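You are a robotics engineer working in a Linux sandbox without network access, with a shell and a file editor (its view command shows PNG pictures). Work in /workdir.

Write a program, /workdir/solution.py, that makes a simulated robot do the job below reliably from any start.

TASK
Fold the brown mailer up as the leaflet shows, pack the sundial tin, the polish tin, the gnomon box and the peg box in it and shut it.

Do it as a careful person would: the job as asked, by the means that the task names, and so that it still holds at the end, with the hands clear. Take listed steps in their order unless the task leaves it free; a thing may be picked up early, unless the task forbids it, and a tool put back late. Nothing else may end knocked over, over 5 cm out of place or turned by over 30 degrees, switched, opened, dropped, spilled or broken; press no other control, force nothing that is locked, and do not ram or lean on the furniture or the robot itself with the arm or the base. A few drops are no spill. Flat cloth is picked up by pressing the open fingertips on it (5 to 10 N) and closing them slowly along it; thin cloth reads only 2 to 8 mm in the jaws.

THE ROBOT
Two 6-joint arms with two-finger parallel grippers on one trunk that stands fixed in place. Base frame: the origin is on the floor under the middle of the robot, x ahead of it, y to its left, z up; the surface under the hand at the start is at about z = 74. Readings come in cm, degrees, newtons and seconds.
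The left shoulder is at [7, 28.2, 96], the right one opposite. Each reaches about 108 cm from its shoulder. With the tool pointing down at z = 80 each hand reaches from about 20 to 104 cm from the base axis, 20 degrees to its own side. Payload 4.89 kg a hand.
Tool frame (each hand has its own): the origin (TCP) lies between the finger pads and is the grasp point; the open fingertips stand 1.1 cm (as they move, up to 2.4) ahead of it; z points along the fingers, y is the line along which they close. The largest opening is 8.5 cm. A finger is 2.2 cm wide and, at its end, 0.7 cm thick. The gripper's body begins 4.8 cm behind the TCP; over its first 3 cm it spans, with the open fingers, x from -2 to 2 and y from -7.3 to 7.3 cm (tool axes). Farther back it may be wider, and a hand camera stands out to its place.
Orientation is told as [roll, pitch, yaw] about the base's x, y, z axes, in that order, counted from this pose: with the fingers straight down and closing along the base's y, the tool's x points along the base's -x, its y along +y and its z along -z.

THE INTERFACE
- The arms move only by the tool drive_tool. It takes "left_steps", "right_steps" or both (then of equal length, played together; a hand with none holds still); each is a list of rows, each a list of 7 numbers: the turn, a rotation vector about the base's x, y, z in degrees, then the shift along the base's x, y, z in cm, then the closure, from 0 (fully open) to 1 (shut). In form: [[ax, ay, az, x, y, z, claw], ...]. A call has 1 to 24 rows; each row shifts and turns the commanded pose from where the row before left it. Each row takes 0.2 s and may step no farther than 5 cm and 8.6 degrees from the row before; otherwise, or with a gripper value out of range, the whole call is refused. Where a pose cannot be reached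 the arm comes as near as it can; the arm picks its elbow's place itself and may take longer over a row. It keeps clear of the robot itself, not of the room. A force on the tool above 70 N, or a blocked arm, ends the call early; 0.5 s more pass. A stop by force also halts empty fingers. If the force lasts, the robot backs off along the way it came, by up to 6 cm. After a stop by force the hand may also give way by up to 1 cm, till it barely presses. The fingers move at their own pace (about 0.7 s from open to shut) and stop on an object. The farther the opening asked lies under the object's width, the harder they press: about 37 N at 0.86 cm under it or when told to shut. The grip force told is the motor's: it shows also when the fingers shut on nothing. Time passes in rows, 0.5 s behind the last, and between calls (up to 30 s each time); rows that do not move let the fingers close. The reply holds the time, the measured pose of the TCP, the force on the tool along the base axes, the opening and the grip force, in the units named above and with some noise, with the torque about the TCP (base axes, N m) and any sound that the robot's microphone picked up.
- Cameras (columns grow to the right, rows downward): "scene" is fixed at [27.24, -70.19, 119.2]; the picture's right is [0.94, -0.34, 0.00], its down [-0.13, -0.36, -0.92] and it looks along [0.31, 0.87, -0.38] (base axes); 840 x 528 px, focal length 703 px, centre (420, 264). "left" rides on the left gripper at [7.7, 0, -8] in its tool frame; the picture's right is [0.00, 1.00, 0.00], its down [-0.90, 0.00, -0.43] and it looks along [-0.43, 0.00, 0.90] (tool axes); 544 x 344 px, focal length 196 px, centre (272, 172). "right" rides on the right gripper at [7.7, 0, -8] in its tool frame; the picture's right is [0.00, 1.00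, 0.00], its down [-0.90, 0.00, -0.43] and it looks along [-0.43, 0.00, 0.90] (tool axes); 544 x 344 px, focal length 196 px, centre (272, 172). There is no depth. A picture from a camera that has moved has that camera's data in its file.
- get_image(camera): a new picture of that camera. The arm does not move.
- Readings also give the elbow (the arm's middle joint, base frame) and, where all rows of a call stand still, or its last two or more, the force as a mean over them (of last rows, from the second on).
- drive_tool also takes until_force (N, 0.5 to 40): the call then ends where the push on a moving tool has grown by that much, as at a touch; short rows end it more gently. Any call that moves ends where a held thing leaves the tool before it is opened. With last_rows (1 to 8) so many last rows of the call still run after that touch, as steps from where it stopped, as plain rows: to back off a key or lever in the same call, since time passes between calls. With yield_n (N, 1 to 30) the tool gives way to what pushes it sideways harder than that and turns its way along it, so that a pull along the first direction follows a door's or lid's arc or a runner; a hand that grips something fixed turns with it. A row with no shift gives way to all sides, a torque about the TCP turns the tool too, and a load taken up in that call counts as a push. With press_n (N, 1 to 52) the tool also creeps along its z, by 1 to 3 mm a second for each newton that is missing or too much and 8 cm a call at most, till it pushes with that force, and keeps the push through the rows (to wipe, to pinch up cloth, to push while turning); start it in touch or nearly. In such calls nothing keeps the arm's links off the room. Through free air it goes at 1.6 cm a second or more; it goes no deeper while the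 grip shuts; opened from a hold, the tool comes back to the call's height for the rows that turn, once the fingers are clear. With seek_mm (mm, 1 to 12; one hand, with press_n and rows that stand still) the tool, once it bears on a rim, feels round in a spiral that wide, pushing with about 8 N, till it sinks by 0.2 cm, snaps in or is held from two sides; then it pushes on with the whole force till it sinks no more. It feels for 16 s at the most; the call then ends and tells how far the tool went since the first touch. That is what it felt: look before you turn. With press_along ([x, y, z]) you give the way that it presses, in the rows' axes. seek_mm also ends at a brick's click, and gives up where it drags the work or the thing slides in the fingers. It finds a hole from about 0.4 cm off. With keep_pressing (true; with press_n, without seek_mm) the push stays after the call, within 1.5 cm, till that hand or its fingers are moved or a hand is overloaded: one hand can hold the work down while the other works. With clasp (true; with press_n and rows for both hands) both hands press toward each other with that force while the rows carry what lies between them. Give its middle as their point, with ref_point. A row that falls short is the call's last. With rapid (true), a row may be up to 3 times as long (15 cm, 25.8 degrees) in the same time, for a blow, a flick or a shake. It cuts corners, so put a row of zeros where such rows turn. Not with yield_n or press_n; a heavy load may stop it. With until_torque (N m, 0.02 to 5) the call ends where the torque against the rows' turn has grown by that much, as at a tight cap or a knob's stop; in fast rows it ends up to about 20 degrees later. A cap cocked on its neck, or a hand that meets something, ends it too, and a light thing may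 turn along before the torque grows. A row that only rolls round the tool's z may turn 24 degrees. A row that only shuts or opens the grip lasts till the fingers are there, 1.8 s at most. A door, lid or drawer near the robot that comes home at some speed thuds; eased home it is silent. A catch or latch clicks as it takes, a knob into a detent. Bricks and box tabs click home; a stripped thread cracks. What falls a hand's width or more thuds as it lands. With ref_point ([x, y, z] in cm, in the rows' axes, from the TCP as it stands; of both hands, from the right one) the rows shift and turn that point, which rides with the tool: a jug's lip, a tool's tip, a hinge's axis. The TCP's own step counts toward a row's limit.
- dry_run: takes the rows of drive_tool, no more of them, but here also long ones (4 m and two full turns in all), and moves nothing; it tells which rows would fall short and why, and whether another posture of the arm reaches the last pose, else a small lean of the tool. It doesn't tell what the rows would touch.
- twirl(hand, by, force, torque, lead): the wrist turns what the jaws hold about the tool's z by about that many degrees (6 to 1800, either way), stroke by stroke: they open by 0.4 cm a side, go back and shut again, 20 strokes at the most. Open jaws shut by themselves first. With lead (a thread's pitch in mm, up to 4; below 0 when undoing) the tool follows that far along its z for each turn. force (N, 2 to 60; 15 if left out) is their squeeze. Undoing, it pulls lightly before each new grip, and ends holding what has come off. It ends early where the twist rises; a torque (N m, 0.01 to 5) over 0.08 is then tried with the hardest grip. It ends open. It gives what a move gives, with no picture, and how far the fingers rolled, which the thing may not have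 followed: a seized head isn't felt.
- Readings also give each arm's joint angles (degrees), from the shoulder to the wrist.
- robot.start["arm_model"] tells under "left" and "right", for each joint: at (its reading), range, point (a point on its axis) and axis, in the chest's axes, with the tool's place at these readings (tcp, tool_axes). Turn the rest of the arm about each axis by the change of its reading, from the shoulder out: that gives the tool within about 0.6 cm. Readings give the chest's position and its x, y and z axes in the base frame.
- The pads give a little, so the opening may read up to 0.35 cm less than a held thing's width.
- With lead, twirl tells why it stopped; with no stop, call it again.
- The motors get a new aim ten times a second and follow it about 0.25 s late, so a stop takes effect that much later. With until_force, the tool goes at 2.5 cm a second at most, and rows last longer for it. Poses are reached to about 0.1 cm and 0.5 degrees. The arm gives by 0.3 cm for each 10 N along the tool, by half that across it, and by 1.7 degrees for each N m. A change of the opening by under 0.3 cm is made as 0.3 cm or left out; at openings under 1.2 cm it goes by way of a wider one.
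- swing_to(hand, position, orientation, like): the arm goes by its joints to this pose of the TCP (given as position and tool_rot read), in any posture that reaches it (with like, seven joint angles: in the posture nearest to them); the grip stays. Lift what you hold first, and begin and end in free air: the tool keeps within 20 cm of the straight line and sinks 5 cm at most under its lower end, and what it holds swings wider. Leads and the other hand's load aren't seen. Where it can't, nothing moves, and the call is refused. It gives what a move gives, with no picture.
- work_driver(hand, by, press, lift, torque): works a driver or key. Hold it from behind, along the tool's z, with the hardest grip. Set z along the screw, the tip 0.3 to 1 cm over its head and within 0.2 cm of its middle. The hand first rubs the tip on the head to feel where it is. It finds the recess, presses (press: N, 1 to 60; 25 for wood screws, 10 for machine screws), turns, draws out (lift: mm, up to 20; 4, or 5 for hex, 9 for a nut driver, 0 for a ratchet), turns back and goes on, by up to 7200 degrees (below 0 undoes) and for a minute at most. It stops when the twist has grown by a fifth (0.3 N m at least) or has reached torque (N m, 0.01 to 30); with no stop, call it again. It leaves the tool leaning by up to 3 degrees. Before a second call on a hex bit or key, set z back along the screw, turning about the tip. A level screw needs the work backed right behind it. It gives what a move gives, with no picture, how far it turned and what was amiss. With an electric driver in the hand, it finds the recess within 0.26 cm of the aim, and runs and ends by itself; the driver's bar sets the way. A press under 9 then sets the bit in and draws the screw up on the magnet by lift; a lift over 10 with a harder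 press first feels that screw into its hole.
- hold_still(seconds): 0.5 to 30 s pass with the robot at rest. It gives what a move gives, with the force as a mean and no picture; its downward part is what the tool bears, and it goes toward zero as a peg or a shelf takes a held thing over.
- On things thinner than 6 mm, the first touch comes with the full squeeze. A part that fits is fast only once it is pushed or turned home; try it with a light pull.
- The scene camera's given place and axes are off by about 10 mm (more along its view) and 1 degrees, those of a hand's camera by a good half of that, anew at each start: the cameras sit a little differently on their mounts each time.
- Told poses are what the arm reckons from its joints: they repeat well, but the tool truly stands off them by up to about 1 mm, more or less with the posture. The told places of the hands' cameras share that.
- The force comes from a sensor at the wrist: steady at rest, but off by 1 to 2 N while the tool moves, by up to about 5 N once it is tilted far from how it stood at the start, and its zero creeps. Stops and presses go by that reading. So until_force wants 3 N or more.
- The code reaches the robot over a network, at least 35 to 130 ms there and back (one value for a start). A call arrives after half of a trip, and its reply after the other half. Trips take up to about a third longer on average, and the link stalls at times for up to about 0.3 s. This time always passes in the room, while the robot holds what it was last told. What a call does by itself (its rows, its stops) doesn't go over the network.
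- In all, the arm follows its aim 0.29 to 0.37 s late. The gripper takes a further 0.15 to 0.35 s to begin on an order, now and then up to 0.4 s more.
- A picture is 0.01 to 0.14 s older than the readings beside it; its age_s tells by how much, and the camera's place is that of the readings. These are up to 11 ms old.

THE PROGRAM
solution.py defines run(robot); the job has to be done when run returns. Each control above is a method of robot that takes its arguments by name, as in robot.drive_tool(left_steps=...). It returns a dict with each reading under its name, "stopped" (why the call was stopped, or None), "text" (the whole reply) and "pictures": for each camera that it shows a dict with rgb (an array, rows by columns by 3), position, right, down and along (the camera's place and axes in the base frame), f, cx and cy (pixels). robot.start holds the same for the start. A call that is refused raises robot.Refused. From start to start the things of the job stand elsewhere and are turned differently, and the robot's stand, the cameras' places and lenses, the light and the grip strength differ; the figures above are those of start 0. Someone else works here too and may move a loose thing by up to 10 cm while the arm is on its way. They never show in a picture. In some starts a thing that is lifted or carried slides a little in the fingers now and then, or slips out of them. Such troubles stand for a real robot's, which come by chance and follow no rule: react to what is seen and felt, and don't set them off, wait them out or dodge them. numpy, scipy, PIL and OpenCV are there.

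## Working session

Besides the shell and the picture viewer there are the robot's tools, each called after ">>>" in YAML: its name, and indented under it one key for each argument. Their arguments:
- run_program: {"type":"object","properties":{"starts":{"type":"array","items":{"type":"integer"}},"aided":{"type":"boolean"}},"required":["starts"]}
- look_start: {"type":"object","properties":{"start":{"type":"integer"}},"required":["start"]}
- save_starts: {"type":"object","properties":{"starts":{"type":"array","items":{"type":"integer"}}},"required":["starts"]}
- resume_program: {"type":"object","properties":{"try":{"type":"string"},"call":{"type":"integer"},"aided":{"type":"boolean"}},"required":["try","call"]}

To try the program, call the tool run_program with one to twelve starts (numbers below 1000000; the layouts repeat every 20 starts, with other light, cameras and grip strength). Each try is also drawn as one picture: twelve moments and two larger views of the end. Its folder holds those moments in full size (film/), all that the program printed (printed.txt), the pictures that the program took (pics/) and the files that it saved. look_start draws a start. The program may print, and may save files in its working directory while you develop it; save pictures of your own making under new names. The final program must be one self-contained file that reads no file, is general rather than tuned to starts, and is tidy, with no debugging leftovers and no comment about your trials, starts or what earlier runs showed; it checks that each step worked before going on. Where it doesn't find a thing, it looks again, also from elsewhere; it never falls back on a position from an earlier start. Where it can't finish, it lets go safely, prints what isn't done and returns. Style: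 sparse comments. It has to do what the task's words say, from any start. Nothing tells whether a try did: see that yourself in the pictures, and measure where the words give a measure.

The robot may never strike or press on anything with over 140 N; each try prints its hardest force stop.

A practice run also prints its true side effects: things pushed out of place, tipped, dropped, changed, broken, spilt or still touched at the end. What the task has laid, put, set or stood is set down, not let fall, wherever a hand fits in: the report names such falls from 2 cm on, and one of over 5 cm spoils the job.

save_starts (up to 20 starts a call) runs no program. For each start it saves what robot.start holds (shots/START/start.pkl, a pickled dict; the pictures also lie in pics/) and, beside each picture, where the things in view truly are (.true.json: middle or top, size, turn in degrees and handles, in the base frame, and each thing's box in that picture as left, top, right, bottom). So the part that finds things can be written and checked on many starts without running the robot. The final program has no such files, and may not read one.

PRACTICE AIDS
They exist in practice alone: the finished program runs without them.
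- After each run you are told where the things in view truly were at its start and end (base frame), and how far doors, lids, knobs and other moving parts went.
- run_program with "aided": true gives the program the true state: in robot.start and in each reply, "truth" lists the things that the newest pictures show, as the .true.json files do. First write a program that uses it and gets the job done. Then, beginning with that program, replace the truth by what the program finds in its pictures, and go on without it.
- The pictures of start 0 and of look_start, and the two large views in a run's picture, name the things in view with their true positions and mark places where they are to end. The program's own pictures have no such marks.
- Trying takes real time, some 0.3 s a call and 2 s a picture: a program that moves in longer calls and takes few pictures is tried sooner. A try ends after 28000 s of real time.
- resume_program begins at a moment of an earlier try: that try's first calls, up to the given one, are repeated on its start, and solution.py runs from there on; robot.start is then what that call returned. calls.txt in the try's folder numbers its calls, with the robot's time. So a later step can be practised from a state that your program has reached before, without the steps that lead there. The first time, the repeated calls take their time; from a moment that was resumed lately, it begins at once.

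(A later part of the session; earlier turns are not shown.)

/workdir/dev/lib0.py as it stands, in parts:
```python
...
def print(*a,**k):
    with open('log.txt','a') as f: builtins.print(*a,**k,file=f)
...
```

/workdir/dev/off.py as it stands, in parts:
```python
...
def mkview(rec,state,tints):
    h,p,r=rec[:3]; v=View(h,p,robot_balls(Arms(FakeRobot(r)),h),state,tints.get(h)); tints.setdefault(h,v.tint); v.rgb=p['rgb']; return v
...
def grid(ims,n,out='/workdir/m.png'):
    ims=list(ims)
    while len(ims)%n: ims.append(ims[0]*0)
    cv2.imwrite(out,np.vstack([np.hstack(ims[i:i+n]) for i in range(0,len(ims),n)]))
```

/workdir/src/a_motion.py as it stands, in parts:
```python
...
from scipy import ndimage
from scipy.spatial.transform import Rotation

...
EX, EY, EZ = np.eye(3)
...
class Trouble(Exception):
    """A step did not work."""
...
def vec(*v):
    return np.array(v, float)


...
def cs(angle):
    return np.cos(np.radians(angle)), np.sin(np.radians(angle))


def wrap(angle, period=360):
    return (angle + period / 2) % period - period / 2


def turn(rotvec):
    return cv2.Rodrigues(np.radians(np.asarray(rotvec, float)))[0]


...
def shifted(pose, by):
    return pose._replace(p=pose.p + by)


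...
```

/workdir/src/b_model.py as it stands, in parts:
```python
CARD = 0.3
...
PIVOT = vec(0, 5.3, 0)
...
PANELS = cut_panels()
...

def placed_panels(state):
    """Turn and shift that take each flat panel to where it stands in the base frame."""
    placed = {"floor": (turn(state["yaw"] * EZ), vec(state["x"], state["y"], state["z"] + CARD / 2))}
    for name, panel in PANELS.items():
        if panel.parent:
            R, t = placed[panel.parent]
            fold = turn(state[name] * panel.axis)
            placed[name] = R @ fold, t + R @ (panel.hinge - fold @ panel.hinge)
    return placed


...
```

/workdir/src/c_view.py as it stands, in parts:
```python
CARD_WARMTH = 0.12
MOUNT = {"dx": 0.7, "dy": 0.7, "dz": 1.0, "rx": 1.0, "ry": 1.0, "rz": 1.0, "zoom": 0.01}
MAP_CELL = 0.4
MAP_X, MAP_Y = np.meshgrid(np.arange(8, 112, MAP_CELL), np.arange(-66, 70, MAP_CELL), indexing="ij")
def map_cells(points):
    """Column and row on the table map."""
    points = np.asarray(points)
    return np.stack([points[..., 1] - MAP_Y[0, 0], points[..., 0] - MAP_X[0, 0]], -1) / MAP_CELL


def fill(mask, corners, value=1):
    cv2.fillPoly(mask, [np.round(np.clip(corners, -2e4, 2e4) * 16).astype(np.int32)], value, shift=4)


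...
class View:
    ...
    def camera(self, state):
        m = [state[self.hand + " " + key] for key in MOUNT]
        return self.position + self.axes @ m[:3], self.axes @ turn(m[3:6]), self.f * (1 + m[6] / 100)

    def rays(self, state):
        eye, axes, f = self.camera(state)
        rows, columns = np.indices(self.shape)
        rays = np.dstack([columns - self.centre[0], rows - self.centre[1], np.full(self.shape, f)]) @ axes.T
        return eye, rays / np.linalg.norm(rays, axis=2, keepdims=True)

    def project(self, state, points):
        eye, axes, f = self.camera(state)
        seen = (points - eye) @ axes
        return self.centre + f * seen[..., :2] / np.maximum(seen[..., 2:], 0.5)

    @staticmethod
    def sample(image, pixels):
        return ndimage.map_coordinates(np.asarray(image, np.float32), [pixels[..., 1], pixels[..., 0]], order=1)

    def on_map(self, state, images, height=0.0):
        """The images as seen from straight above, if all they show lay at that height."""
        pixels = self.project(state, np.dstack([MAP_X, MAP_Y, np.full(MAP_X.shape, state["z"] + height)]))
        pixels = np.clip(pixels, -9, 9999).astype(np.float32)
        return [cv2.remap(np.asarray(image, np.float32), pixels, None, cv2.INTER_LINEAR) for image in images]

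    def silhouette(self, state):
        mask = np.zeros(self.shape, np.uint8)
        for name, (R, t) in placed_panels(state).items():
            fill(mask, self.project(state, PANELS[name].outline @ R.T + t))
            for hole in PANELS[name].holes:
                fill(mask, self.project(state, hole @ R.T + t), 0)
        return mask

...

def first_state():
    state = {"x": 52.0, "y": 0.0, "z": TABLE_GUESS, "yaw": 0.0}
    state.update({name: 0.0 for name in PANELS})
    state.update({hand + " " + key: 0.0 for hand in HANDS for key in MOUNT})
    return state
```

View /workdir/m.png

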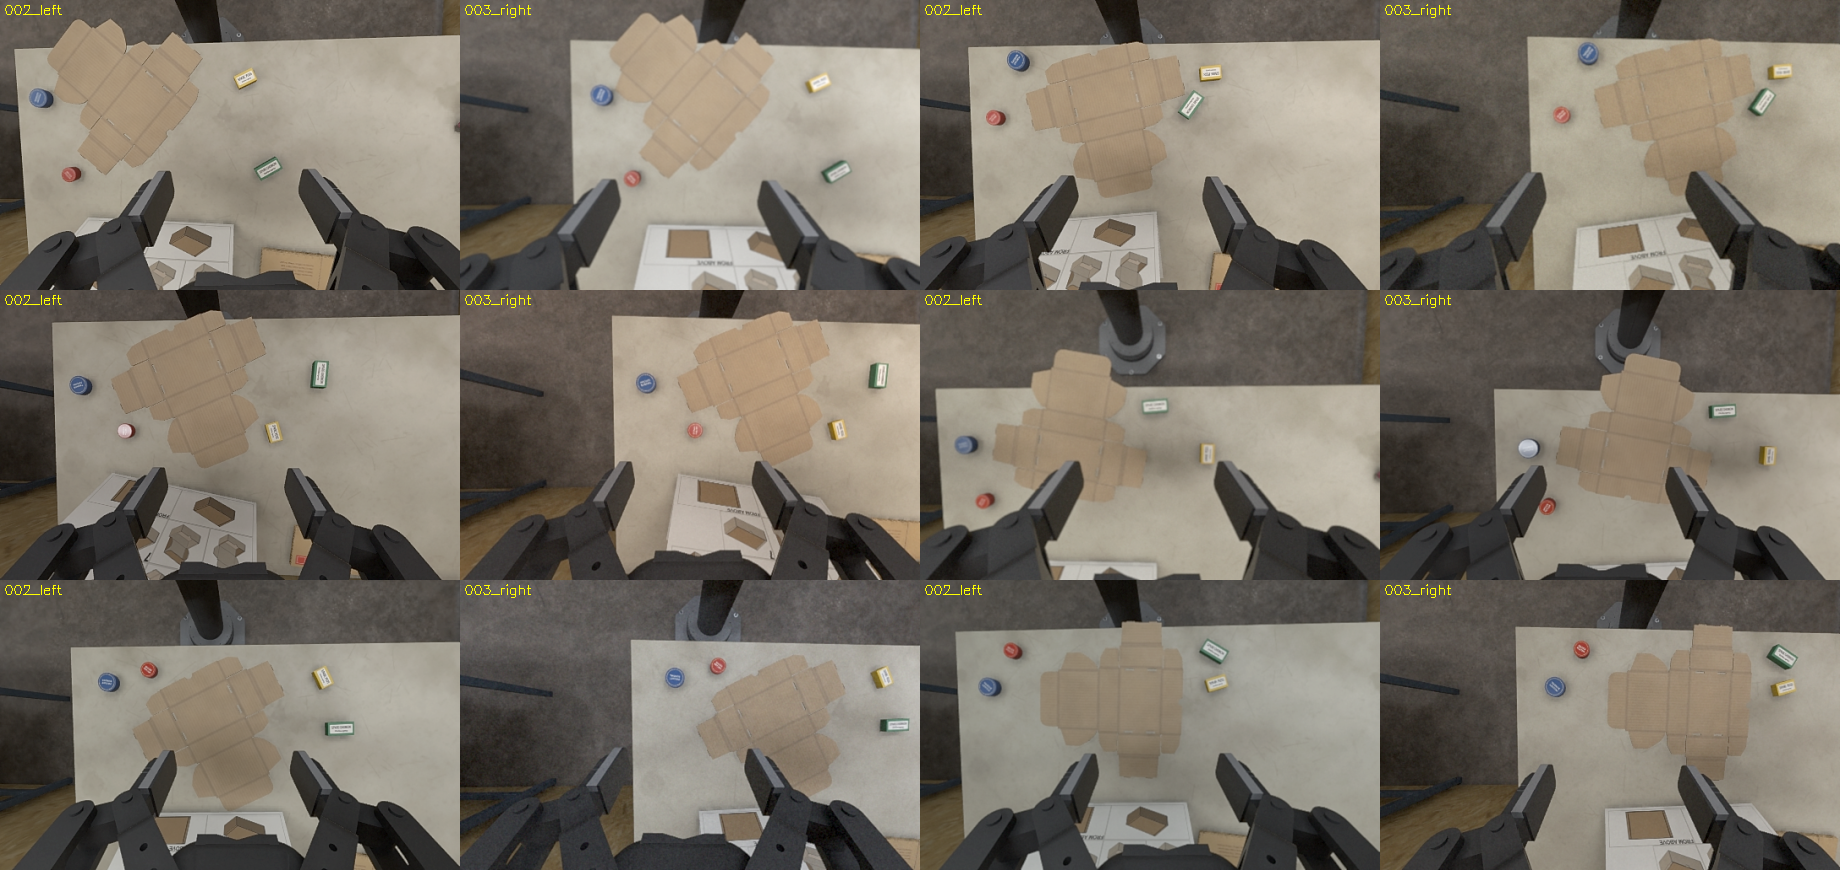

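```bash
cd /workdir && sed -i 's/, "zoom": 0.01}/}/' src/c_view.py && python3 - <<'E'
s=open('/workdir/src/c_view.py').read()
s=s.replace("self.axes @ turn(m[3:6]), self.f * (1 + m[6] / 100)","self.axes @ turn(m[3:])")
s=s.replace("eye, axes, f = self.camera(state)","eye, axes = self.camera(state)").replace("np.full(self.shape, f)]) @ axes.T","np.full(self.shape, self.f)]) @ axes.T").replace("self.centre + f * seen","self.centre + self.f * seen")
open('/workdir/src/c_view.py','w').write(s)
E
cat > dev/col2.py <<'E'
exec(open('dev/off.py').read())
S=pickle.load(open('dev/cal.pkl','rb')); ims=[]
for f,s in zip(sorted(glob.glob('runs/038*/survey.pkl')),S):
    out,T=pickle.load(open(f,'rb')); tints={}
    V=[mkview(r,s,tints) for r in out]
    for v in V[:2]:
        g=lambda a: cv2.GaussianBlur(a,(0,0),1.2)
        im=np.clip(np.dstack([128-g(v.yellow)*1200,v.light*128,128+g(v.warm)*1500]),0,255).astype('uint8'); im[~v.clear]//=3; ims.append(cv2.resize(im,(460,290)))
    o=f[9:16]
    for n in('sundial tin','polish tin','gnomon box','peg box'):
        o+=' |'
        for v in V[:2]:
            c,r=v.project(s,np.array(T[n]['centre'])).astype(int); sl=np.s_[max(r-12,0):r+12,max(c-12,0):c+12]
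            w,y=v.warm[sl].ravel(),v.yellow[sl].ravel(); m=np.hypot(w,y); k=m>np.percentile(m,75); o+=f' {np.median(w[k]):.2f},{np.median(y[k]):.2f}'
    print(o)
grid(ims,4)
d=pickle.load(open('shots/0/start.pkl','rb')); print(d['arm_model']['right'])
E
python3 dev/col2.py
```

```text
start11 | -0.32,-0.55 -0.35,-0.57 | 0.23,-0.08 0.55,-0.05 | -0.42,0.14 -0.49,0.25 | 0.10,0.43 0.19,0.87
start12 | -0.22,-0.41 -0.10,-0.22 | 0.81,0.10 0.85,0.13 | -0.19,0.05 -0.27,0.09 | 0.11,0.38 0.19,1.01
start15 | -0.35,-0.54 -0.37,-0.57 | 0.87,0.10 0.73,0.01 | -0.28,0.09 -0.33,0.11 | 0.13,0.58 0.19,1.02
start17 | -0.29,-0.50 -0.35,-0.56 | 0.91,0.09 0.88,0.11 | -0.38,0.12 -0.52,0.29 | 0.10,0.37 0.16,0.70
start2/ | -0.27,-0.48 -0.31,-0.52 | 0.77,0.03 0.60,0.02 | -0.31,0.13 -0.37,0.14 | 0.10,0.46 0.10,0.36
start8/ | -0.41,-0.59 -0.37,-0.57 | 0.73,-0.00 0.61,-0.01 | -0.26,0.07 -0.45,0.20 | 0.13,0.56 0.14,0.68
{'at': [15.12, 7.53, 0.0, 98.1, 105.65, 89.96, 15.07], 'range': [[-170.0, 170.0], [-95.0, 112.0], [0.0, 0.0], [2.0, 164.0], [-66.0, 273.0], [-170.0, 170.0], [-175.0, 175.0]], 'point': [[6.0, -42.0, 0.0], [2.4, -28.68, 0.0], [2.4, -28.68, 0.0], [11.19, -39.87, 42.13], [47.64, -30.03, 31.57], [44.33, -17.77, 31.57], [53.98, -15.15, 21.58]], 'axis': [[0.0, 0.0, 1.0], [-0.2608, 0.9654, 0.0], [0.0, 0.0, 0.0], [-0.2608, 0.9654, 0.0], [0.2608, -0.9654, 0.0], [-0.9654, -0.2608, -0.0004], [0.0002, 0.0007, -1.0]], 'slides': [False, False, False, False, False, False, False], 'tcp': [53.99, -15.14, 7.37], 'tool_axes': [[-1.0, -0.0009, -0.0002], [-0.0009, 1.0, 0.0007], [0.0002, 0.0007, -1.0]]}
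```

View /workdir/m.png

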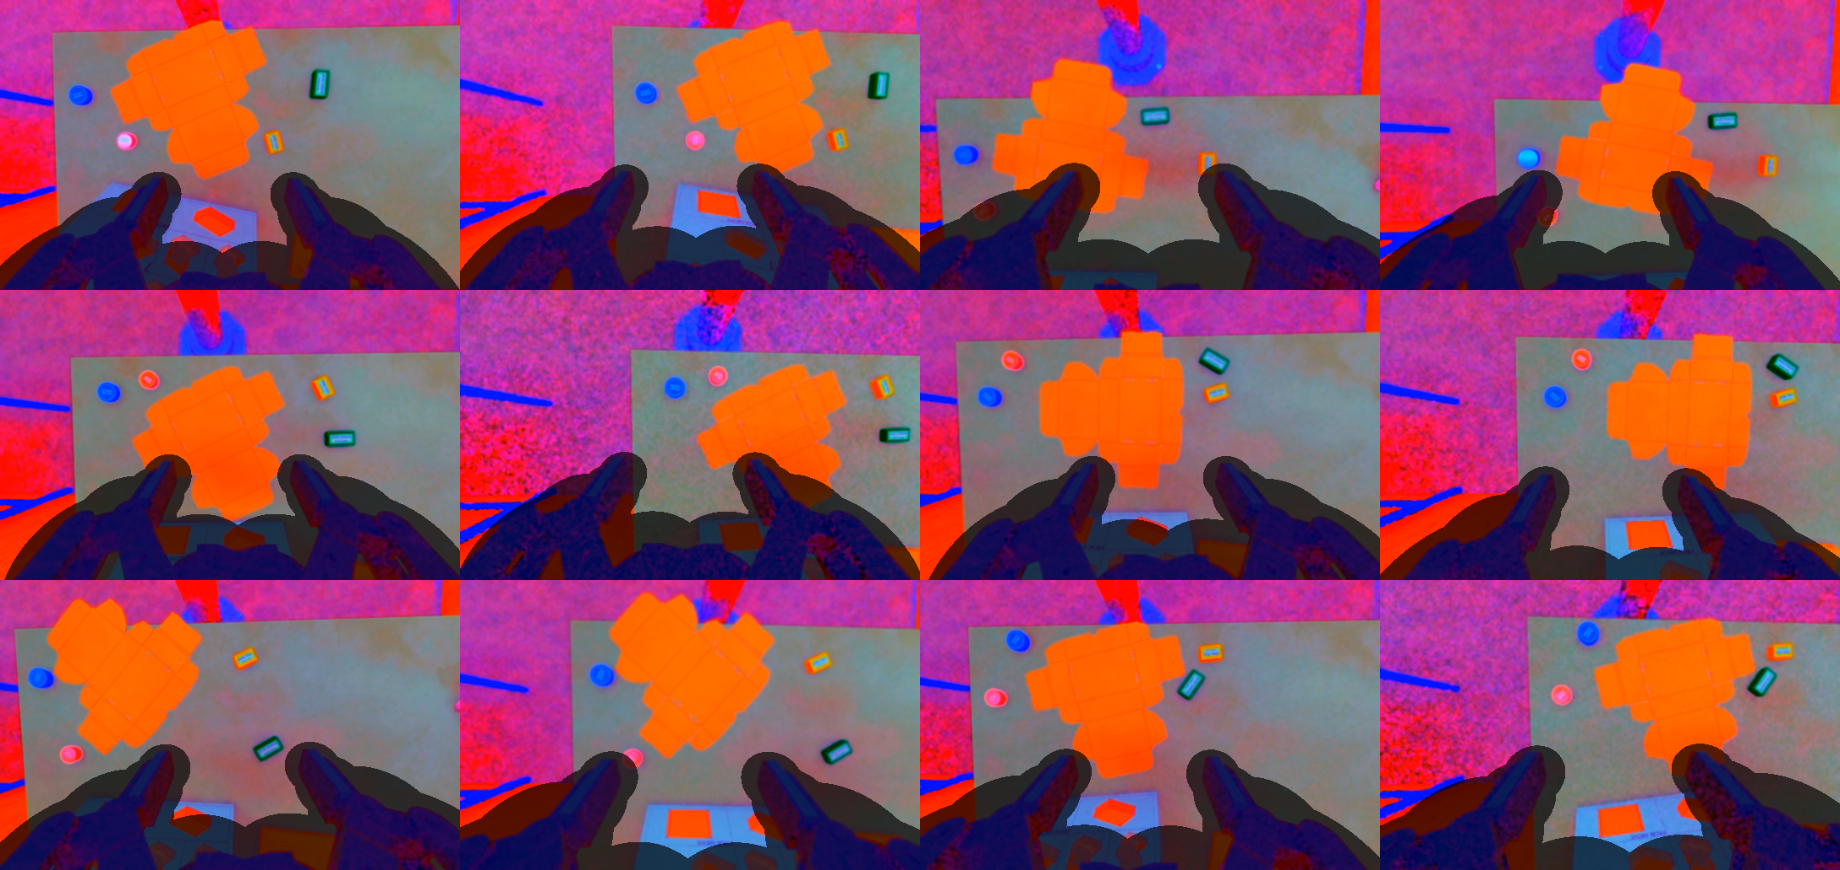

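```bash
cd /workdir && python3 - <<'E'
s=open('src/c_view.py').read()
s=s.replace('''    @staticmethod
    def sample(''','''    def on_level(self, state, pixel, height):
        eye, axes = self.camera(state)
        ray = axes @ np.r_[pixel - self.centre, self.f]
        return eye + ray * (state["z"] + height - eye[2]) / min(ray[2], -1)

    @staticmethod
    def sample(''')
s=s.replace('''def first_state():''','''def search_folds(states, views, names):
    """Of the states, the one that covers the card best, with the named folds tried at other angles too."""
    evidence = [view.evidence() for view in views]

    def cover(trial):
        return sum(seen[view.silhouette(trial) > 0].sum() for view, seen in zip(views, evidence))

    state = max(states, key=cover)
    for name in names:
        angles = [state[name] + by for by in range(-96, 97, 6) if -20 <= state[name] + by <= 105]
        best = max(angles, key=lambda angle: cover({**state, name: angle}) - 2 * abs(angle - state[name]))
        state = {**state, name: best}
    return state


def first_state():''')
open('src/c_view.py','w').write(s)
s=open('src/b_model.py').read()
s=s.replace('''def placed_panels(state):''','''def to_base(state, point):
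    return vec(state["x"], state["y"], state["z"]) + np.asarray(point, float) @ turn(state["yaw"] * EZ).T


def to_mailer(state, point):
    return (point - to_base(state, (0, 0, 0))) @ turn(state["yaw"] * EZ)


def slid(state, shift, angle):
    """The state after the mailer is turned about its pivot and shifted."""
    turned = {**state, "yaw": state["yaw"] + angle}
    shift = shift + to_base(state, PIVOT) - to_base(turned, PIVOT)
    return {**turned, "x": state["x"] + shift[0], "y": state["y"] + shift[1]}


def placed_panels(state):''').replace('vec(state["x"], state["y"], state["z"] + CARD / 2))}','to_base(state, CARD / 2 * EZ))}')
open('src/b_model.py','w').write(s)
E
cat > src/d_table.py <<'E'

Item = namedtuple("Item", "name length width height hue depth set_x x y")
Spot = namedtuple("Spot", "p yaw miss")

ITEMS = (Item("sundial tin", 5.2, 5.2, 1.8, -122, 0.22, 2.5, 4.9, 2.6),
         Item("polish tin", 4.2, 4.2, 1.8, 0, 0.24, 3.0, 5.4, -2.2),
         Item("gnomon box", 6.8, 3.6, 1.7, 150, 0.14, -3.3, -5.7, 0.7),
         Item("peg box", 5.2, 3.4, 1.7, 86, 0.3, -0.25, -0.25, -0.8))
COMPASS = np.array([cs(angle) for angle in range(0, 360, 15)])


def is_round(item):
    return item.length == item.width


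def item_radius(item):
    return item.width / 2 if is_round(item) else np.hypot(item.length, item.width) / 2


def item_corners(item):
    ring = COMPASS if is_round(item) else np.array([(1, 1), (1, -1), (-1, -1), (-1, 1)])
    return np.array([(x * item.length / 2, y * item.width / 2, z) for x, y in ring for z in (0, item.height)])


def sightings(item, view, state, height=0.0, slack=0.01):
    """Patches of the item's colour and shape, if its foot is within slack of that height."""
    hue = np.degrees(np.arctan2(view.yellow, view.warm))
    mask = (abs(wrap(hue - item.hue)) < 25) & (np.hypot(view.warm, view.yellow) > item.depth) & (view.light > 0.08)
    mask = cv2.morphologyEx(mask.astype(np.uint8), cv2.MORPH_CLOSE, np.ones((5, 5), np.uint8))
    corners = item_corners(item)
    for contour in cv2.findContours(mask, cv2.RETR_EXTERNAL, cv2.CHAIN_APPROX_NONE)[0]:
        extent = (contour[:, 0] @ COMPASS.T).max(0) + 0.5
        middle = view.on_level(state, 2 * extent @ COMPASS / len(COMPASS), height + item.height / 2)
        eye, axes = view.camera(state)
        scale = (middle - eye) @ axes[:, 2] / view.f
        if not 0.6 < extent.mean() * scale / item_radius(item) < 1.6:
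            continue

        def misses(v):
            pixels = view.project(state, corners @ turn(v[3] * EZ).T + v[:3])
            return np.r_[(pixels @ COMPASS.T).max(0) + v[4] - extent, 2 * v[4], (v[2] - state["z"] - height) / slack]

        fits = [least_squares(misses, np.r_[middle - item.height / 2 * EZ, yaw, 0], loss="soft_l1", max_nfev=25)
                for yaw in ((0,) if is_round(item) else (0, 60, 120))]
        fit = min(fits, key=lambda one: one.cost)
        miss = np.sqrt(np.mean(fit.fun ** 2)) * scale
        if miss < 0.28:
            yield Spot(fit.x[:3], fit.x[3], miss + scale)


def map_mask(outlines):
    mask = np.zeros(MAP_X.shape, np.uint8)
    for outline in outlines:
        fill(mask, map_cells(outline))
    return mask > 0


def footprint(state):
    return map_mask(PANELS[name].outline @ R.T + t for name, (R, t) in placed_panels(state).items())


def distance_to(mask):
    return ndimage.distance_transform_edt(~mask) * MAP_CELL


def distance_from(point):
    return np.hypot(MAP_X - point[0], MAP_Y - point[1])


class Table:
    """Where the table top ends, and where things stand on it that have to be left alone."""

    def __init__(self, views, state):
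        bare = seen = 0
        for view in views:
            plain = (abs(view.warm) < 0.06) & (abs(view.yellow - 0.02) < 0.07) & (view.light > 0.45)
            votes = view.on_map(state, [plain & view.clear, view.clear])
            bare, seen = bare + votes[0], seen + votes[1]
        parts, _ = ndimage.label(ndimage.median_filter(bare > 0.4 * seen + 0.1, 5))
        self.bare = parts == np.bincount(parts[parts > 0]).argmax()
        self.edge = MAP_X[self.bare.sum(1) * MAP_CELL > 20].min()
        self.right_end, self.left_end = MAP_Y[0, self.bare.sum(0) * MAP_CELL > 15][[0, -1]]
        self.top = (MAP_X > self.edge) & (MAP_Y > self.right_end) & (MAP_Y < self.left_end)
        self.free = self.top & (self.bare | (distance_to(footprint(state)) < 1.5))

    def holds(self, point):
        return self.edge < point[0] < self.edge + 60 and self.right_end < point[1] < self.left_end

    def discount(self, spots):
        for item, spot in spots.items():
            self.free |= self.top & (distance_from(spot.p) < item_radius(item) + 2)
        self.free = self.top & ndimage.binary_closing(self.free, iterations=3)

    def depth_at(self, y):
        """How far from the robot the free top reaches around y."""
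        taken = ~self.free & (abs(MAP_Y - y) < 10) & (MAP_X > self.edge + 25)
        return MAP_X[taken].min()

    def parking(self, item, spot, avoid):
        room = distance_to(~self.free | avoid) > item_radius(item) + 2.3
        cost = np.where(room & (np.hypot(MAP_X, MAP_Y) < 90), distance_from(spot.p), np.inf)
        if np.isinf(cost.min()):
            raise Trouble(f"there is no room to put the {item.name} aside")
        return vec(MAP_X.flat[cost.argmin()], MAP_Y.flat[cost.argmin()], spot.p[2])

E
sed -i 's/^from scipy.spatial.transform import Rotation/from scipy.optimize import least_squares\nfrom scipy.spatial.transform import Rotation/' src/a_motion.py
cat > dev/it.py <<'E'
exec(open('dev/off.py').read())
S=pickle.load(open('dev/cal.pkl','rb')); ims=[]
for f,s in zip(sorted(glob.glob('runs/038*/survey.pkl')),S):
    out,T=pickle.load(open(f,'rb')); tints={}
    V=[mkview(r,s,tints) for r in out]; t0=time.time(); tb=Table(V,s); sp={}
    print(f[9:16],round(tb.edge,1),round(tb.right_end,1),round(tb.left_end))
    for it in ITEMS:
        L=[(i,x) for i,v in enumerate(V) for x in sightings(it,v,s) if tb.holds(x.p)]; t=T[it.name]
        sp[it]=min((x for i,x in L),key=lambda x:x.miss)
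        print('  ',it.name[:4],*[f"{i}:{np.linalg.norm(x.p[:2]-t['centre'][:2]):.2f}/{0 if is_round(it) else wrap(x.yaw-t['yaw'],180):.0f}/{x.miss:.2f}" for i,x in L])
    tb.discount(sp); print('   depth',tb.depth_at(0),time.time()-t0)
    ims.append(np.dstack([tb.bare*255,tb.free*200,tb.top*100]).astype('uint8'))
grid(ims,3)
E
python3 dev/it.py
```

```text
start11 28.0 -36.0 70
   sund 0:0.48/0/0.35 1:0.28/0/0.32 2:0.54/0/0.40 4:0.40/0/0.29 5:0.26/0/0.18
   poli 1:0.09/0/0.28 2:0.30/0/0.31 3:0.08/0/0.21 4:0.32/0/0.25 5:0.07/0/0.30 7:0.08/0/0.14
   gnom 0:0.01/1/0.31 1:0.15/0/0.35 5:0.21/5/0.33
   peg  1:0.09/0/0.38 2:0.21/1/0.19 5:0.25/-2/0.45 6:0.13/-1/0.15
   depth 72.80000000000005 0.4289555549621582
start12 47.6 -46.0 70
   sund 0:0.29/0/0.36 2:0.54/0/0.41 4:0.17/0/0.32 5:0.13/0/0.19
   poli 0:0.31/0/0.31 1:0.21/0/0.37 2:0.42/0/0.37 3:0.04/0/0.17 4:0.31/0/0.30 7:0.11/0/0.12
   gnom 0:0.09/-0/0.32 1:0.12/-1/0.36 2:0.11/-0/0.18 3:0.20/-1/0.41 4:0.08/0/0.14 5:0.20/-1/0.25
   peg  5:0.16/3/0.44
   depth 97.60000000000008 0.5089328289031982
start15 35.6 -65.6 70
   sund 0:0.35/0/0.34 1:0.13/0/0.28 4:0.21/0/0.27
   poli 0:0.33/0/0.31 1:0.14/0/0.29 2:0.26/0/0.32 3:0.19/0/0.21 4:0.11/0/0.19 7:0.19/0/0.15
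   gnom 0:0.30/1/0.32 1:0.39/0/0.39 3:0.21/0/0.49 5:0.26/-2/0.29
   peg  2:81.21/80/0.60 5:0.11/5/0.22
   depth 86.00000000000007 0.38852667808532715
start17 32.8 -40.8 70
   sund 0:0.08/0/0.34 1:0.13/0/0.29 2:0.53/0/0.45 4:0.24/0/0.31
   poli 0:0.14/0/0.31 1:0.10/0/0.29 4:0.25/0/0.22
   gnom 0:0.10/-1/0.35 1:0.09/-2/0.35 2:0.17/-0/0.21 3:0.38/-3/0.54 4:0.05/-1/0.13 5:0.09/0/0.21
   peg  0:0.07/-4/0.34 1:0.10/3/0.35 2:0.13/1/0.19 4:0.02/1/0.16 5:0.09/1/0.26 6:0.14/-1/0.14
   depth 82.80000000000007 0.3989417552947998
start2/ 33.2 -46.0 70
   sund 0:0.34/0/0.35 1:0.23/0/0.31 2:0.48/0/0.36 3:0.14/0/0.16 4:0.18/0/0.27 5:0.20/0/0.20 7:0.09/0/0.15
   poli 0:0.30/0/0.31 1:0.26/0/0.28 3:0.16/0/0.20 5:0.31/0/0.24 7:0.15/0/0.35
   gnom 0:0.23/-2/0.33 5:0.49/-1/0.48
   peg  0:0.04/-2/0.31 4:0.92/-90/0.37 5:0.29/4/0.41
   depth 82.80000000000007 0.46292972564697266
start8/ 33.2 -36.4 70
   sund 0:0.30/0/0.34 1:0.19/0/0.30 2:0.44/0/0.49 3:0.21/0/0.21 4:0.20/0/0.26
   poli 0:0.37/0/0.29 1:0.20/0/0.27 2:0.39/0/0.37 4:0.35/0/0.25 5:0.20/0/0.16
   gnom 0:0.14/0/0.31 1:0.15/1/0.37 2:0.18/0/0.18 3:0.21/1/0.53 4:0.15/1/0.18 5:0.31/-0/0.24 6:0.20/0/0.14
   peg  0:0.06/-1/0.32 1:0.13/-2/0.37 2:0.27/-2/0.26 4:0.11/1/0.16 5:0.27/-1/0.25
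   depth 80.40000000000006 0.43885135650634766
```

View /workdir/m.png

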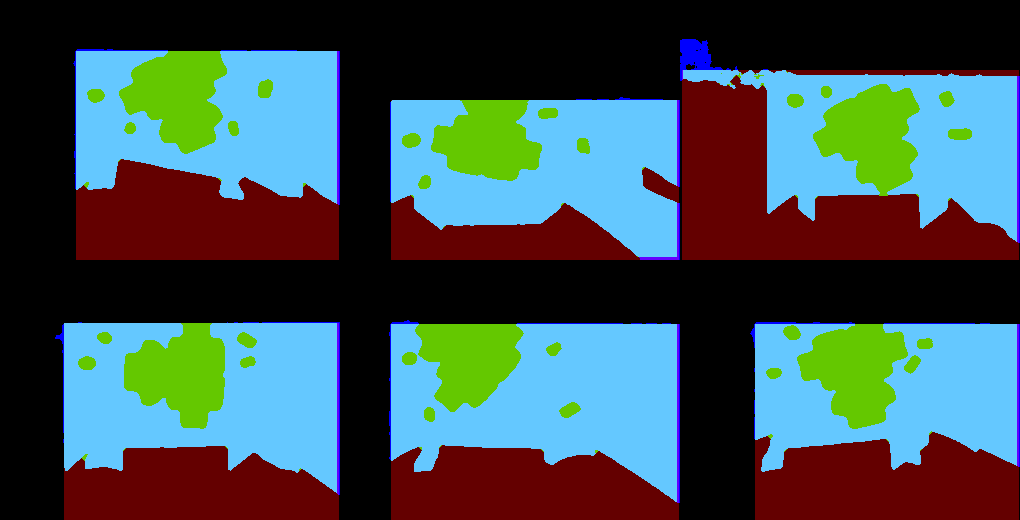

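```bash
cd /workdir && cat > dev/it2.py <<'E'
exec(open('dev/off.py').read())
S=pickle.load(open('dev/cal.pkl','rb')); ims=[]
for f,s in list(zip(sorted(glob.glob('runs/038*/survey.pkl')),S))[1:5:1]:
    if '17' in f: continue
    out,T=pickle.load(open(f,'rb')); tints={}
    V=[mkview(r,s,tints) for r in out]; a=[];b=[]
    for it,i in [(ITEMS[3],0),(ITEMS[3],1),(ITEMS[3],2),(ITEMS[3],4),(ITEMS[0],0),(ITEMS[0],2),(ITEMS[0],5),(ITEMS[1],3),(ITEMS[2],1),(ITEMS[2],4)]:
        v=V[i]; t=T[it.name]; c=v.project(s,np.array(t['centre'])); cr=lambda im: cv2.resize(cv2.getRectSubPix(im,(54,54),tuple(np.round(c)+.5)),None,fx=3,fy=3,interpolation=0)
        im=cr(np.ascontiguousarray(v.rgb[...,::-1])); px=v.project(s,item_corners(it)@turn(t['yaw']*EZ).T+[*t['centre'][:2],74])
        h=cv2.convexHull(((px-np.round(c)+26.5)*3).astype('int32'))
        hue=np.degrees(np.arctan2(v.yellow,v.warm)); m=np.hypot(v.warm,v.yellow)
        im2=cr(cv2.cvtColor(np.dstack([(hue%360)/2,m*0+255,np.clip(m*500,0,255)]).astype('uint8'),cv2.COLOR_HSV2BGR))
        cv2.polylines(im2,[h],True,(255,255,255)); a.append(im); b.append(im2)
    ims+=a+b
grid(ims,10)
E
python3 dev/it2.py
```

```text
(no output)
```

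View /workdir/m.png

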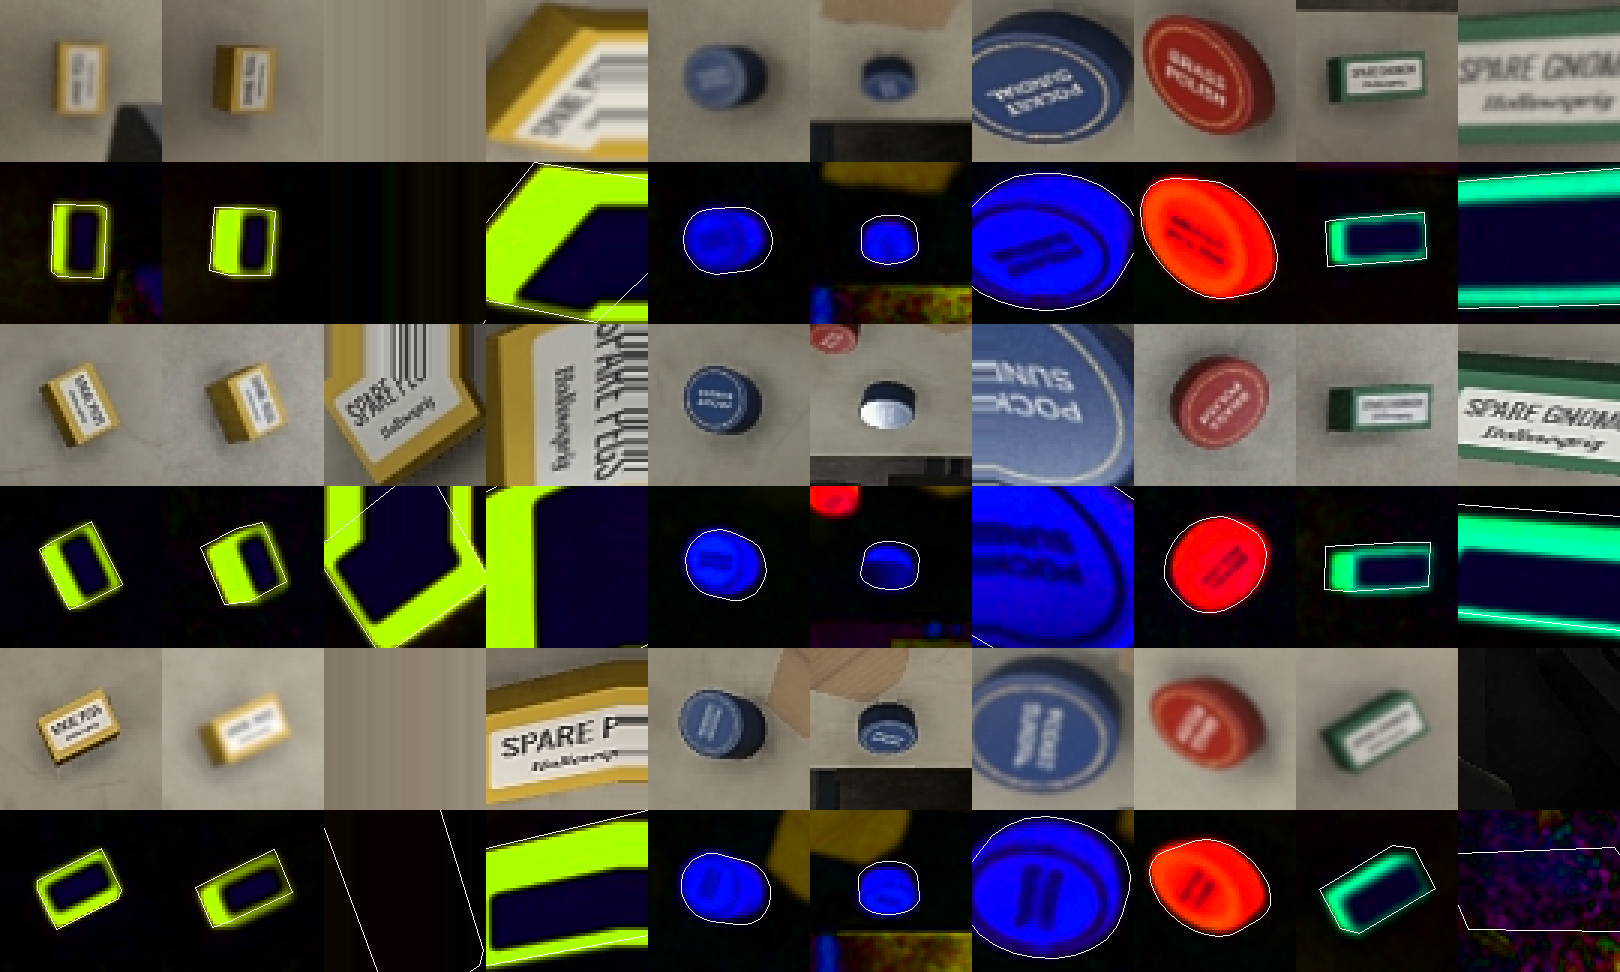

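```bash
cd /workdir && python3 - <<'E'
s=open('src/d_table.py').read()
s=s.replace("-122, 0.22","-122, 0.15").replace("0, 0.24, 3.0","0, 0.18, 3.0").replace("150, 0.14","155, 0.08").replace("86, 0.3,","86, 0.17,")
s=s.replace('''        extent = (contour''','''        if contour.min() == 0 or (contour + 1 >= view.shape[::-1]).any():
            continue
        extent = (contour''')
s=s.replace('''            votes = view.on_map(state, [plain & view.clear, view.clear])
            bare, seen = bare + votes[0], seen + votes[1]
''','''            votes = view.on_map(state, [plain & view.clear, view.clear])
            steep = distance_from(view.position) < 1.3 * (view.position[2] - state["z"])
            bare, seen = bare + votes[0] * steep, seen + votes[1] * steep
''').replace("(view.light > 0.45)\n            votes","(view.light > 0.5)\n            votes")
open('src/d_table.py','w').write(s)
E
python3 dev/it.py
```

```text
start11 28.0 -36.0 70
   sund 0:0.51/0/0.34 1:0.30/0/0.31 2:0.51/0/0.35 4:0.38/0/0.30 5:0.27/0/0.17
   poli 1:0.07/0/0.30 2:0.33/0/0.31 3:0.09/0/0.20 4:0.33/0/0.27 5:0.06/0/0.29 7:0.09/0/0.15
   gnom 0:0.05/0/0.32 1:0.25/-0/0.39 3:0.18/-3/0.44 5:0.30/6/0.32
   peg  0:0.10/-3/0.32 1:0.03/3/0.37 2:0.25/1/0.18 3:0.28/-2/0.50 5:0.13/1/0.27 6:0.11/-1/0.14
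   depth 72.80000000000005 0.4353322982788086
start12 48.0 -46.0 70
   sund 0:0.31/0/0.34 1:0.13/0/0.29 2:0.47/0/0.39 4:0.15/0/0.29 5:0.12/0/0.18
   poli 0:0.28/0/0.31 1:0.29/0/0.38 2:0.40/0/0.33 3:0.03/0/0.17 4:0.32/0/0.29 7:0.12/0/0.13
   gnom 0:0.09/-1/0.29 1:0.15/-0/0.35 2:0.11/-1/0.18 3:0.31/-1/0.41 4:0.07/0/0.13 5:0.22/-2/0.23
   peg  0:0.07/-1/0.29 1:0.16/-1/0.33 5:0.19/1/0.40
   depth 89.60000000000008 0.43067193031311035
start15 38.0 -31.2 70
   sund 0:0.32/0/0.31 1:0.14/0/0.30 2:0.12/0/0.55 4:0.22/0/0.23
   poli 0:0.31/0/0.31 1:0.15/0/0.30 2:0.27/0/0.31 3:0.18/0/0.20 4:0.14/0/0.17 7:0.19/0/0.15
   gnom 0:0.28/1/0.32 1:0.42/1/0.37 3:0.15/-1/0.44 5:0.32/-2/0.28
   peg  0:0.17/-2/0.34 1:0.23/-1/0.33 3:0.10/7/0.54 5:0.14/3/0.20
   depth 86.00000000000007 0.43302440643310547
start17 32.8 -40.8 70
   sund 0:0.10/0/0.32 1:0.12/0/0.31 2:0.59/0/0.40 4:0.23/0/0.30
   poli 0:0.16/0/0.31 1:0.11/0/0.30 4:0.25/0/0.22
   gnom 0:0.12/-1/0.33 1:0.10/-1/0.32 2:0.19/-1/0.19 3:0.27/-1/0.48 5:0.04/0/0.20
   peg  0:0.10/2/0.33 1:0.08/2/0.36 2:0.14/1/0.19 3:0.17/3/0.39 4:0.01/1/0.15 5:0.02/1/0.23
   depth 82.80000000000007 0.46160149574279785
start2/ 33.2 -46.0 70
   sund 0:0.34/0/0.32 1:0.26/0/0.29 2:0.58/0/0.33 3:0.14/0/0.17 4:0.22/0/0.25 5:0.20/0/0.18 7:0.10/0/0.14
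   poli 0:0.36/0/0.31 1:0.30/0/0.29 3:0.17/0/0.21 5:0.31/0/0.22
   gnom 0:0.20/-2/0.33 1:0.43/3/0.35 3:0.43/-2/0.51 5:0.51/2/0.41
   peg  0:0.07/-2/0.30 1:0.27/-2/0.36 3:0.22/7/0.48 5:0.27/5/0.37
   depth 82.80000000000007 0.42407894134521484
start8/ 33.2 -36.0 70
   sund 0:0.31/0/0.35 1:0.20/0/0.30 2:0.32/0/0.37 3:0.20/0/0.20 4:0.21/0/0.23
   poli 0:0.36/0/0.29 1:0.19/0/0.27 2:0.39/0/0.35 4:0.38/0/0.26 5:0.20/0/0.15
   gnom 0:0.13/0/0.32 1:0.20/0/0.33 2:0.20/0/0.19 3:0.14/1/0.50 4:0.16/0/0.15 5:0.32/-1/0.23 6:0.19/0/0.13
   peg  0:0.08/-2/0.31 1:0.18/-1/0.34 3:0.10/-2/0.40 4:0.11/1/0.14 5:0.31/-1/0.25
   depth 80.00000000000006 0.6497623920440674
```

```bash
cd /workdir && for r in 028 029 030 031 032 033 034; do echo "== $r $(head -c 300 runs/${r}_start18/calls.txt | head -1) | $(wc -l < runs/${r}_start18/calls.txt)"; sed -n '/^def run/,$p' runs/${r}_start18/solution.py | tail -n +3; done; for r in 033 034; do cat runs/${r}_start18/log.txt | sed 's/ g0.0//g; s/  */ /g; s/\[ /[/g' | tr -d "'" | cut -c1-170 | head -45; echo; done
```

```text
== 028 1 3.1 s drive_tool | 149
    h='right';k=1
    def at(xi,xo,zz): return X.G((k*(xi+xo)/2,-1,zz),(0,0,-1),-EY,xo-xi)
    go=lambda w,**kw: b.go(**{h:w},**kw)
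    go([at(6,9.6,2.8)]*3+[at(6,9.6,1.2)],step=.3); X.show('low')
    for xi,z in((7,1.15),(7.5,1.1),(8,1.1),(8.4,1.1)):
        go([at(xi,9.5,z)]*3); X.show(xi)
    go([at(9,9,1.1)]*3); X.show('pinch')
    go([at(9,9,.8)]*3); X.show('down')
    go([at(8.2,9.6,1)]*3); X.show('ease')
    go([at(7,10.5,1)]*3); X.show('open'); b.pic('right')
== 029 1 3.1 s drive_tool | 179
    up(X,'right',8); X.show('upR')
    up(X,'left',8); X.show('upL'); X.upd()
    at=lambda z: X.G((9.0,0,z),(0,0,-1),EX,3)
    b.go(right=[at(10),at(6.8)]); b.free('right')
    for z in (6.2,5.9,5.6,5.3):
        b.go(right=at(z),step=.15); X.show(z)
    b.go(right=at(6.8),step=.3); X.show('rel')
    b.go(right=at(5.8),step=.15); X.show('hold')
    roll(X,'left')
    up(X,'left',8); up(X,'right',8); X.show('end'); b.pic('left'); b.pic('right')
== 030 1 3.1 s drive_tool | 188
    at=lambda z,x=-9.0: X.G((x,0,z),(0,0,-1),-EX,3)
    b.go(left=[at(12),at(6.8)]); b.free('left')
    for z in (6.2,6.0,5.8,5.5,5.2):
        b.go(left=at(z),step=.15); X.show(z)
    b.go(left=at(6.8),step=.3); X.show('rel')
    wait(b,5); X.show()
    b.go(left=at(12,-1)); b.pic('left')
== 031 1 3.1 s drive_tool | 158
    h='right';k=1
    def at(xi,xo,zz): return X.G((k*(xi+xo)/2,-1,zz),(0,0,-1),-EY,xo-xi)
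    go=lambda w,**kw: b.go(**{h:w},**kw)
    go([at(7,10.5,1.7)]); go([at(8,10,1.7)]*3); X.show('a')
    go([at(8.55,9.45,1.7)]*5); X.show('pinch')
    for z in (1.4,1.1,.8,.5,.2):
        go(at(8.55,9.45,z),step=.1); X.show(z)
    go([at(8.2,9.8,.7)]*3); X.show('ease')
    go([at(7,10.5,1)]*3); X.show('open')
== 032 1 3.1 s drive_tool | 160
    up(X,'right',8); X.show('upR')
    at=lambda z,x=9: X.G((x,0,z),(0,0,-1),-EY,0)
    b.go(right=[at(9,3)]*3); b.pic('right')
    b.go(right=[at(9),at(6.8)]); b.free('right')
    for z in (6.2,6.0,5.8,5.5,5.2):
        b.go(right=at(z),step=.15); X.show(z)
    b.go(right=at(6.8),step=.3); X.show('rel')
    b.go(right=[at(9),at(9,3)]); b.pic('right'); X.show()
== 033 1 3.1 s drive_tool | 164
    h='right';k=1
    def at(xi,xo,zz): return X.G((k*(xi+xo)/2,-1,zz),(0,0,-1),-EY,xo-xi)
    go=lambda w,**kw: b.go(**{h:w},**kw)
    def ears(): print([(x['name'][13:],x.get('centre'),x['now']) for x in b.seen if 'ear' in x['name'] or 'lid'==x['name'][-3:]])
    ears()
    for i in range(3):
        b.go(left=(b.p['left']+[0,0,.3],None,None),step=.1); X.show('Lup'); ears()
    b.pic('right')
    go([at(8,10,1.1)]*3); X.show('a')
    go([at(8.55,9.45,1.1)]*5); X.show('pinch')
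    go([at(8.2,9.8,1.1)]*3); X.show('ease')
    go([at(7,10.5,1.1)]*3); X.show('open'); ears()
    up(X,'right',8); X.show('upR')
    at=lambda z,x=9: X.G((x,0,z),(0,0,-1),-EY,0)
    b.go(right=[at(9)]*3+[at(6.8)]); b.free('right')
    for z in (6.2,5.8,5.5,5.2):
        b.go(right=at(z),step=.15); X.show(z)
    b.go(right=at(6.8),step=.3); X.show('rel')
    b.pic('right'); X.show()
== 034 1 3.1 s drive_tool | 215
    up(X,'left',8); up(X,'right',3); X.upd()
    seat(X,'right')
    roll(X,'left'); up(X,'left',8); seat(X,'left'); X.upd()
    up(X,'left',4); up(X,'right',3); X.upd(); b.pic('left')
    seat(X,'right',15,-1,1.4,0,9.47)
    wing(X,'left'); b.pic('scene')
    up(X,'right',4); X.upd(); seat(X,'left',20,-1.5,1.4,-.5,9.47)
    wing(X,'right'); b.pic('scene')
[(right front ear, [54.3, -16.2, 76.9], 89.6), (left front ear, [53.1, 1.8, 76.9], 89.2), (left back ear, [59.5, 2.3, 76.9], 88.3)]
Lup | l [-9.15 -0.12 4.39] F[0.1 -1.2 5.9] g2.39 {riw: 109, row: 90, rfe: 90, rwt: 69, lwt: 8, low: 46, lfe: 89, lbe: 88, liw: 4, llw: -3} (0.0, 0.0, -86.0, 0) 
[(right front ear, [54.3, -16.2, 76.9], 89.6), (left front ear, [53.0, 1.8, 76.9], 89.1), (left back ear, [59.5, 2.3, 76.9], 88.2)]
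Lup | l [-9.15 -0.13 4.57] F[0.2 -0.5 2.5] g2.33 {riw: 109, row: 90, rwt: 69} 
[(right front ear, [54.3, -16.2, 76.9], 89.6), (left front ear, [53.0, 1.8, 76.9], 89.4), (left back ear, [59.6, 2.3, 76.9], 88.1)]
Lup | l [-9.2 -0.14 4.85] F[0.6 -0.7 1.8] g1.43 {riw: 109, row: 90, rwt: 70, lfe: 87, lbe: 85, llw: -2} 
[(right front ear, [54.1, -16.2, 77.0], 89.6), (left front ear, [52.8, 1.9, 77.0], 87.0), (left back ear, [59.8, 2.4, 77.1], 85.1)]
a | r [8.97 -1.07 1.04] F[-1. -0.2 -0.6] g2.01 {riw: 109, row: 90, rwt: 70} (-0.0, -0.1, -86.0, 0) 
pinch | r [9.06 -1.05 1.04] F[1.4 0.3 -1.2] g0.96 {riw: 109, row: 90, rwt: 71} (-0.0, -0.1, -86.0, 0) 
ease | r [9.06 -1.06 1.05] F[-0.7 0.5 -1.1] g1.61 {riw: 103, row: 90, rwt: 76} (-0.0, -0.1, -86.0, 0) 
open | r [8.8 -1.01 1.08] F[-0.7 1. -1. ] g3.53 {riw: 103, row: 90, rwt: 76} 
[(right front ear, [54.0, -16.3, 77.1], 89.5), (left front ear, [52.7, 1.8, 77.1], 86.9), (left back ear, [59.8, 2.4, 77.2], 84.9)]
upR | r [8.74 -1.09 9.05] F[-0.2 0.6 -1.5] g3.53 {rwt: 77, riw: 102, row: 90} 
6.2 | r [9. -0.08 6.21] F[-0.4 0.6 0.7] {rwt: 78, riw: 101, row: 90} 
 TXT 389.1 heard: click, click
5.8 | r [8.94 -0.02 6.15] F[-0.6 -1.2 8.7] {rwt: 81, riw: 98, row: 90} 
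5.5 | r [8.94 -0.02 6.1 ] F[-1.4 -3.9 15.5] {rwt: 85, riw: 96, row: 90} 
5.2 | r [8.9 -0.02 6.07] F[-1.4 -5.8 20.8] {rwt: 89, riw: 92, row: 90} 
rel | r [8.96 -0.04 6.8 ] F[-0.6 0.7 -1.1] {rwt: 88, riw: 92, row: 90} 
 | r [8.96 -0.04 6.8 ] F[-0.6 0.7 -1.1] {rwt: 88, riw: 92, row: 90} 

seat | r [9.06 -0.05 6.05] F[-1.5 -3.3 24.2] g4.15 {rwt: 91, riw: 90, row: 90, rfe: 90, llw: -1, liw: 4, lwt: 8, l: -1, bw: 87} (0.0, 0.0, -86.0, 0) 
up | l [-13.5 -1.16 10.3 ] F[-0.4 0.4 0. ] g5.52 {liw: 5, lwt: 11, low: 83, lfe: 89} (0.0, 0.1, -86.0, 0) 
lean | l [-11.81 -1.11 8.54] F[-1.2 0.8 1.6] g5.52 {liw: 10, lwt: 18, low: 90} (0.0, 0.1, -86.0, 0) 
over | l [-8.42 -1.17 7.04] F[-2.1 0. 1.3] g5.64 {liw: 14, lwt: 53, lbe: 90} 
down | l [-8.25 -1.15 5.33] F[-0.7 0.2 2.7] g5.64 {lwt: 86} 
20 | l [-7.84 -1.14 5.08] F[-0.5 0.2 2.1] g4.59 {lwt: 95, liw: 11} 
35 | l [-7.86 -1.15 4.45] F[0.2 -1.4 4.3] g4.0 {lwt: 99, liw: 22} 
50 | l [-7.99 -1.14 3.69] F[0.9 0.4 3.5] g3.01 {liw: 37} 
62 | l [-8.21 -1.11 3.29] F[1.9 -0.2 3.5] g2.6 {liw: 48} 
low | l [-7.85 -1.13 1.28] F[1.1 0. 1.8] g3.6 {liw: 52} 
7 | l [-8.19 -1.17 1.12] F[5.2 0.8 -0.4] g2.64 {liw: 62, lwt: 98} (0.0, 0.1, -86.0, 0) 
7.5 | l [-8.43 -1.16 1.18] F[5.8 0.6 1.2] g2.2 {liw: 80, low: 89, lwt: 85} (0.0, 0.1, -86.0, 0) 
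8 | l [-8.67 -1.16 1.22] F[5.7 -0.3 3.4] g1.71 {liw: 96, lwt: 75} 
8.4 | l [-8.93 -1.15 1.24] F[5.5 -0.2 2.8] g1.21 {liw: 107, lwt: 70} 
 TXT 431.4 heard: click, click
pinch | l [-9.03 -1.09 1.12] F[-1.9 0.1 -0.4] g0.93 {liw: 99, lwt: 81} (0.0, 0.1, -86.0, 0) 
open | l [-8.75 -1.05 1.11] F[0.3 -0.6 -0.1] g3.53 {liw: 98} 
seat | l [-8.9 -0.03 6.1 ] F[0.1 -3.2 22.7] g4.12 {lwt: 90, liw: 89, riw: 89, low: 90} (0.0, 0.2, -86.0, 0) 
seat | r [9.45 -0.91 5.96] F[-2.2 -4.7 29. ] g4.15 {} (0.0, 0.0, -85.0, 0) 
wing | l [-11.54 4.83 9.87] F[1. 0.4 -0.2] {llw: 33, rlw: -4} (-0.0, -0.1, -85.0, 0) 
wing | l [-9.2 2.97 10.12] F[-0.9 -0.5 -0.2] {llw: 86, rlw: -5} (-0.0, -0.1, -85.0, 1) 
wing | l [-7.19 2.99 10.1 ] F[-1.2 -2.6 0.2] {llw: 127, rlw: -2} (-0.0, -0.1, -85.0, 2) 
rest | l [-10.63 3.68 10.04] F[1.4 -2.6 0.1] {llw: 70} (0.0, 0.0, -85.0, 0) 
seat | l [-9.85 -1.45 5.77] F[0.5 -4.8 28. ] g4.15 {} (0.2, -0.0, -85.0, 0) 
wing | r [11.57 4.92 9.9 ] F[-1.1 1.2 0.2] {rlw: 21, fw: 89} (0.2, -0.0, -85.0, 1) 
wing | r [9.2 3.16 9.98] F[1. 0.6 0.8] {rlw: 81, l: 6} (0.2, -0.0, -85.0, 2) 
wing | r [7.12 3.16 10.02] F[-0.3 -2.1 1.3] {rlw: 132, l: 0} (0.2, -0.0, -85.0, 2) 
rest | r [10.56 3.78 9.97] F[-2.2 -1.1 0.9] {rlw: 73, l: -2} (0.2, 0.1, -85.0, 0) 
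```

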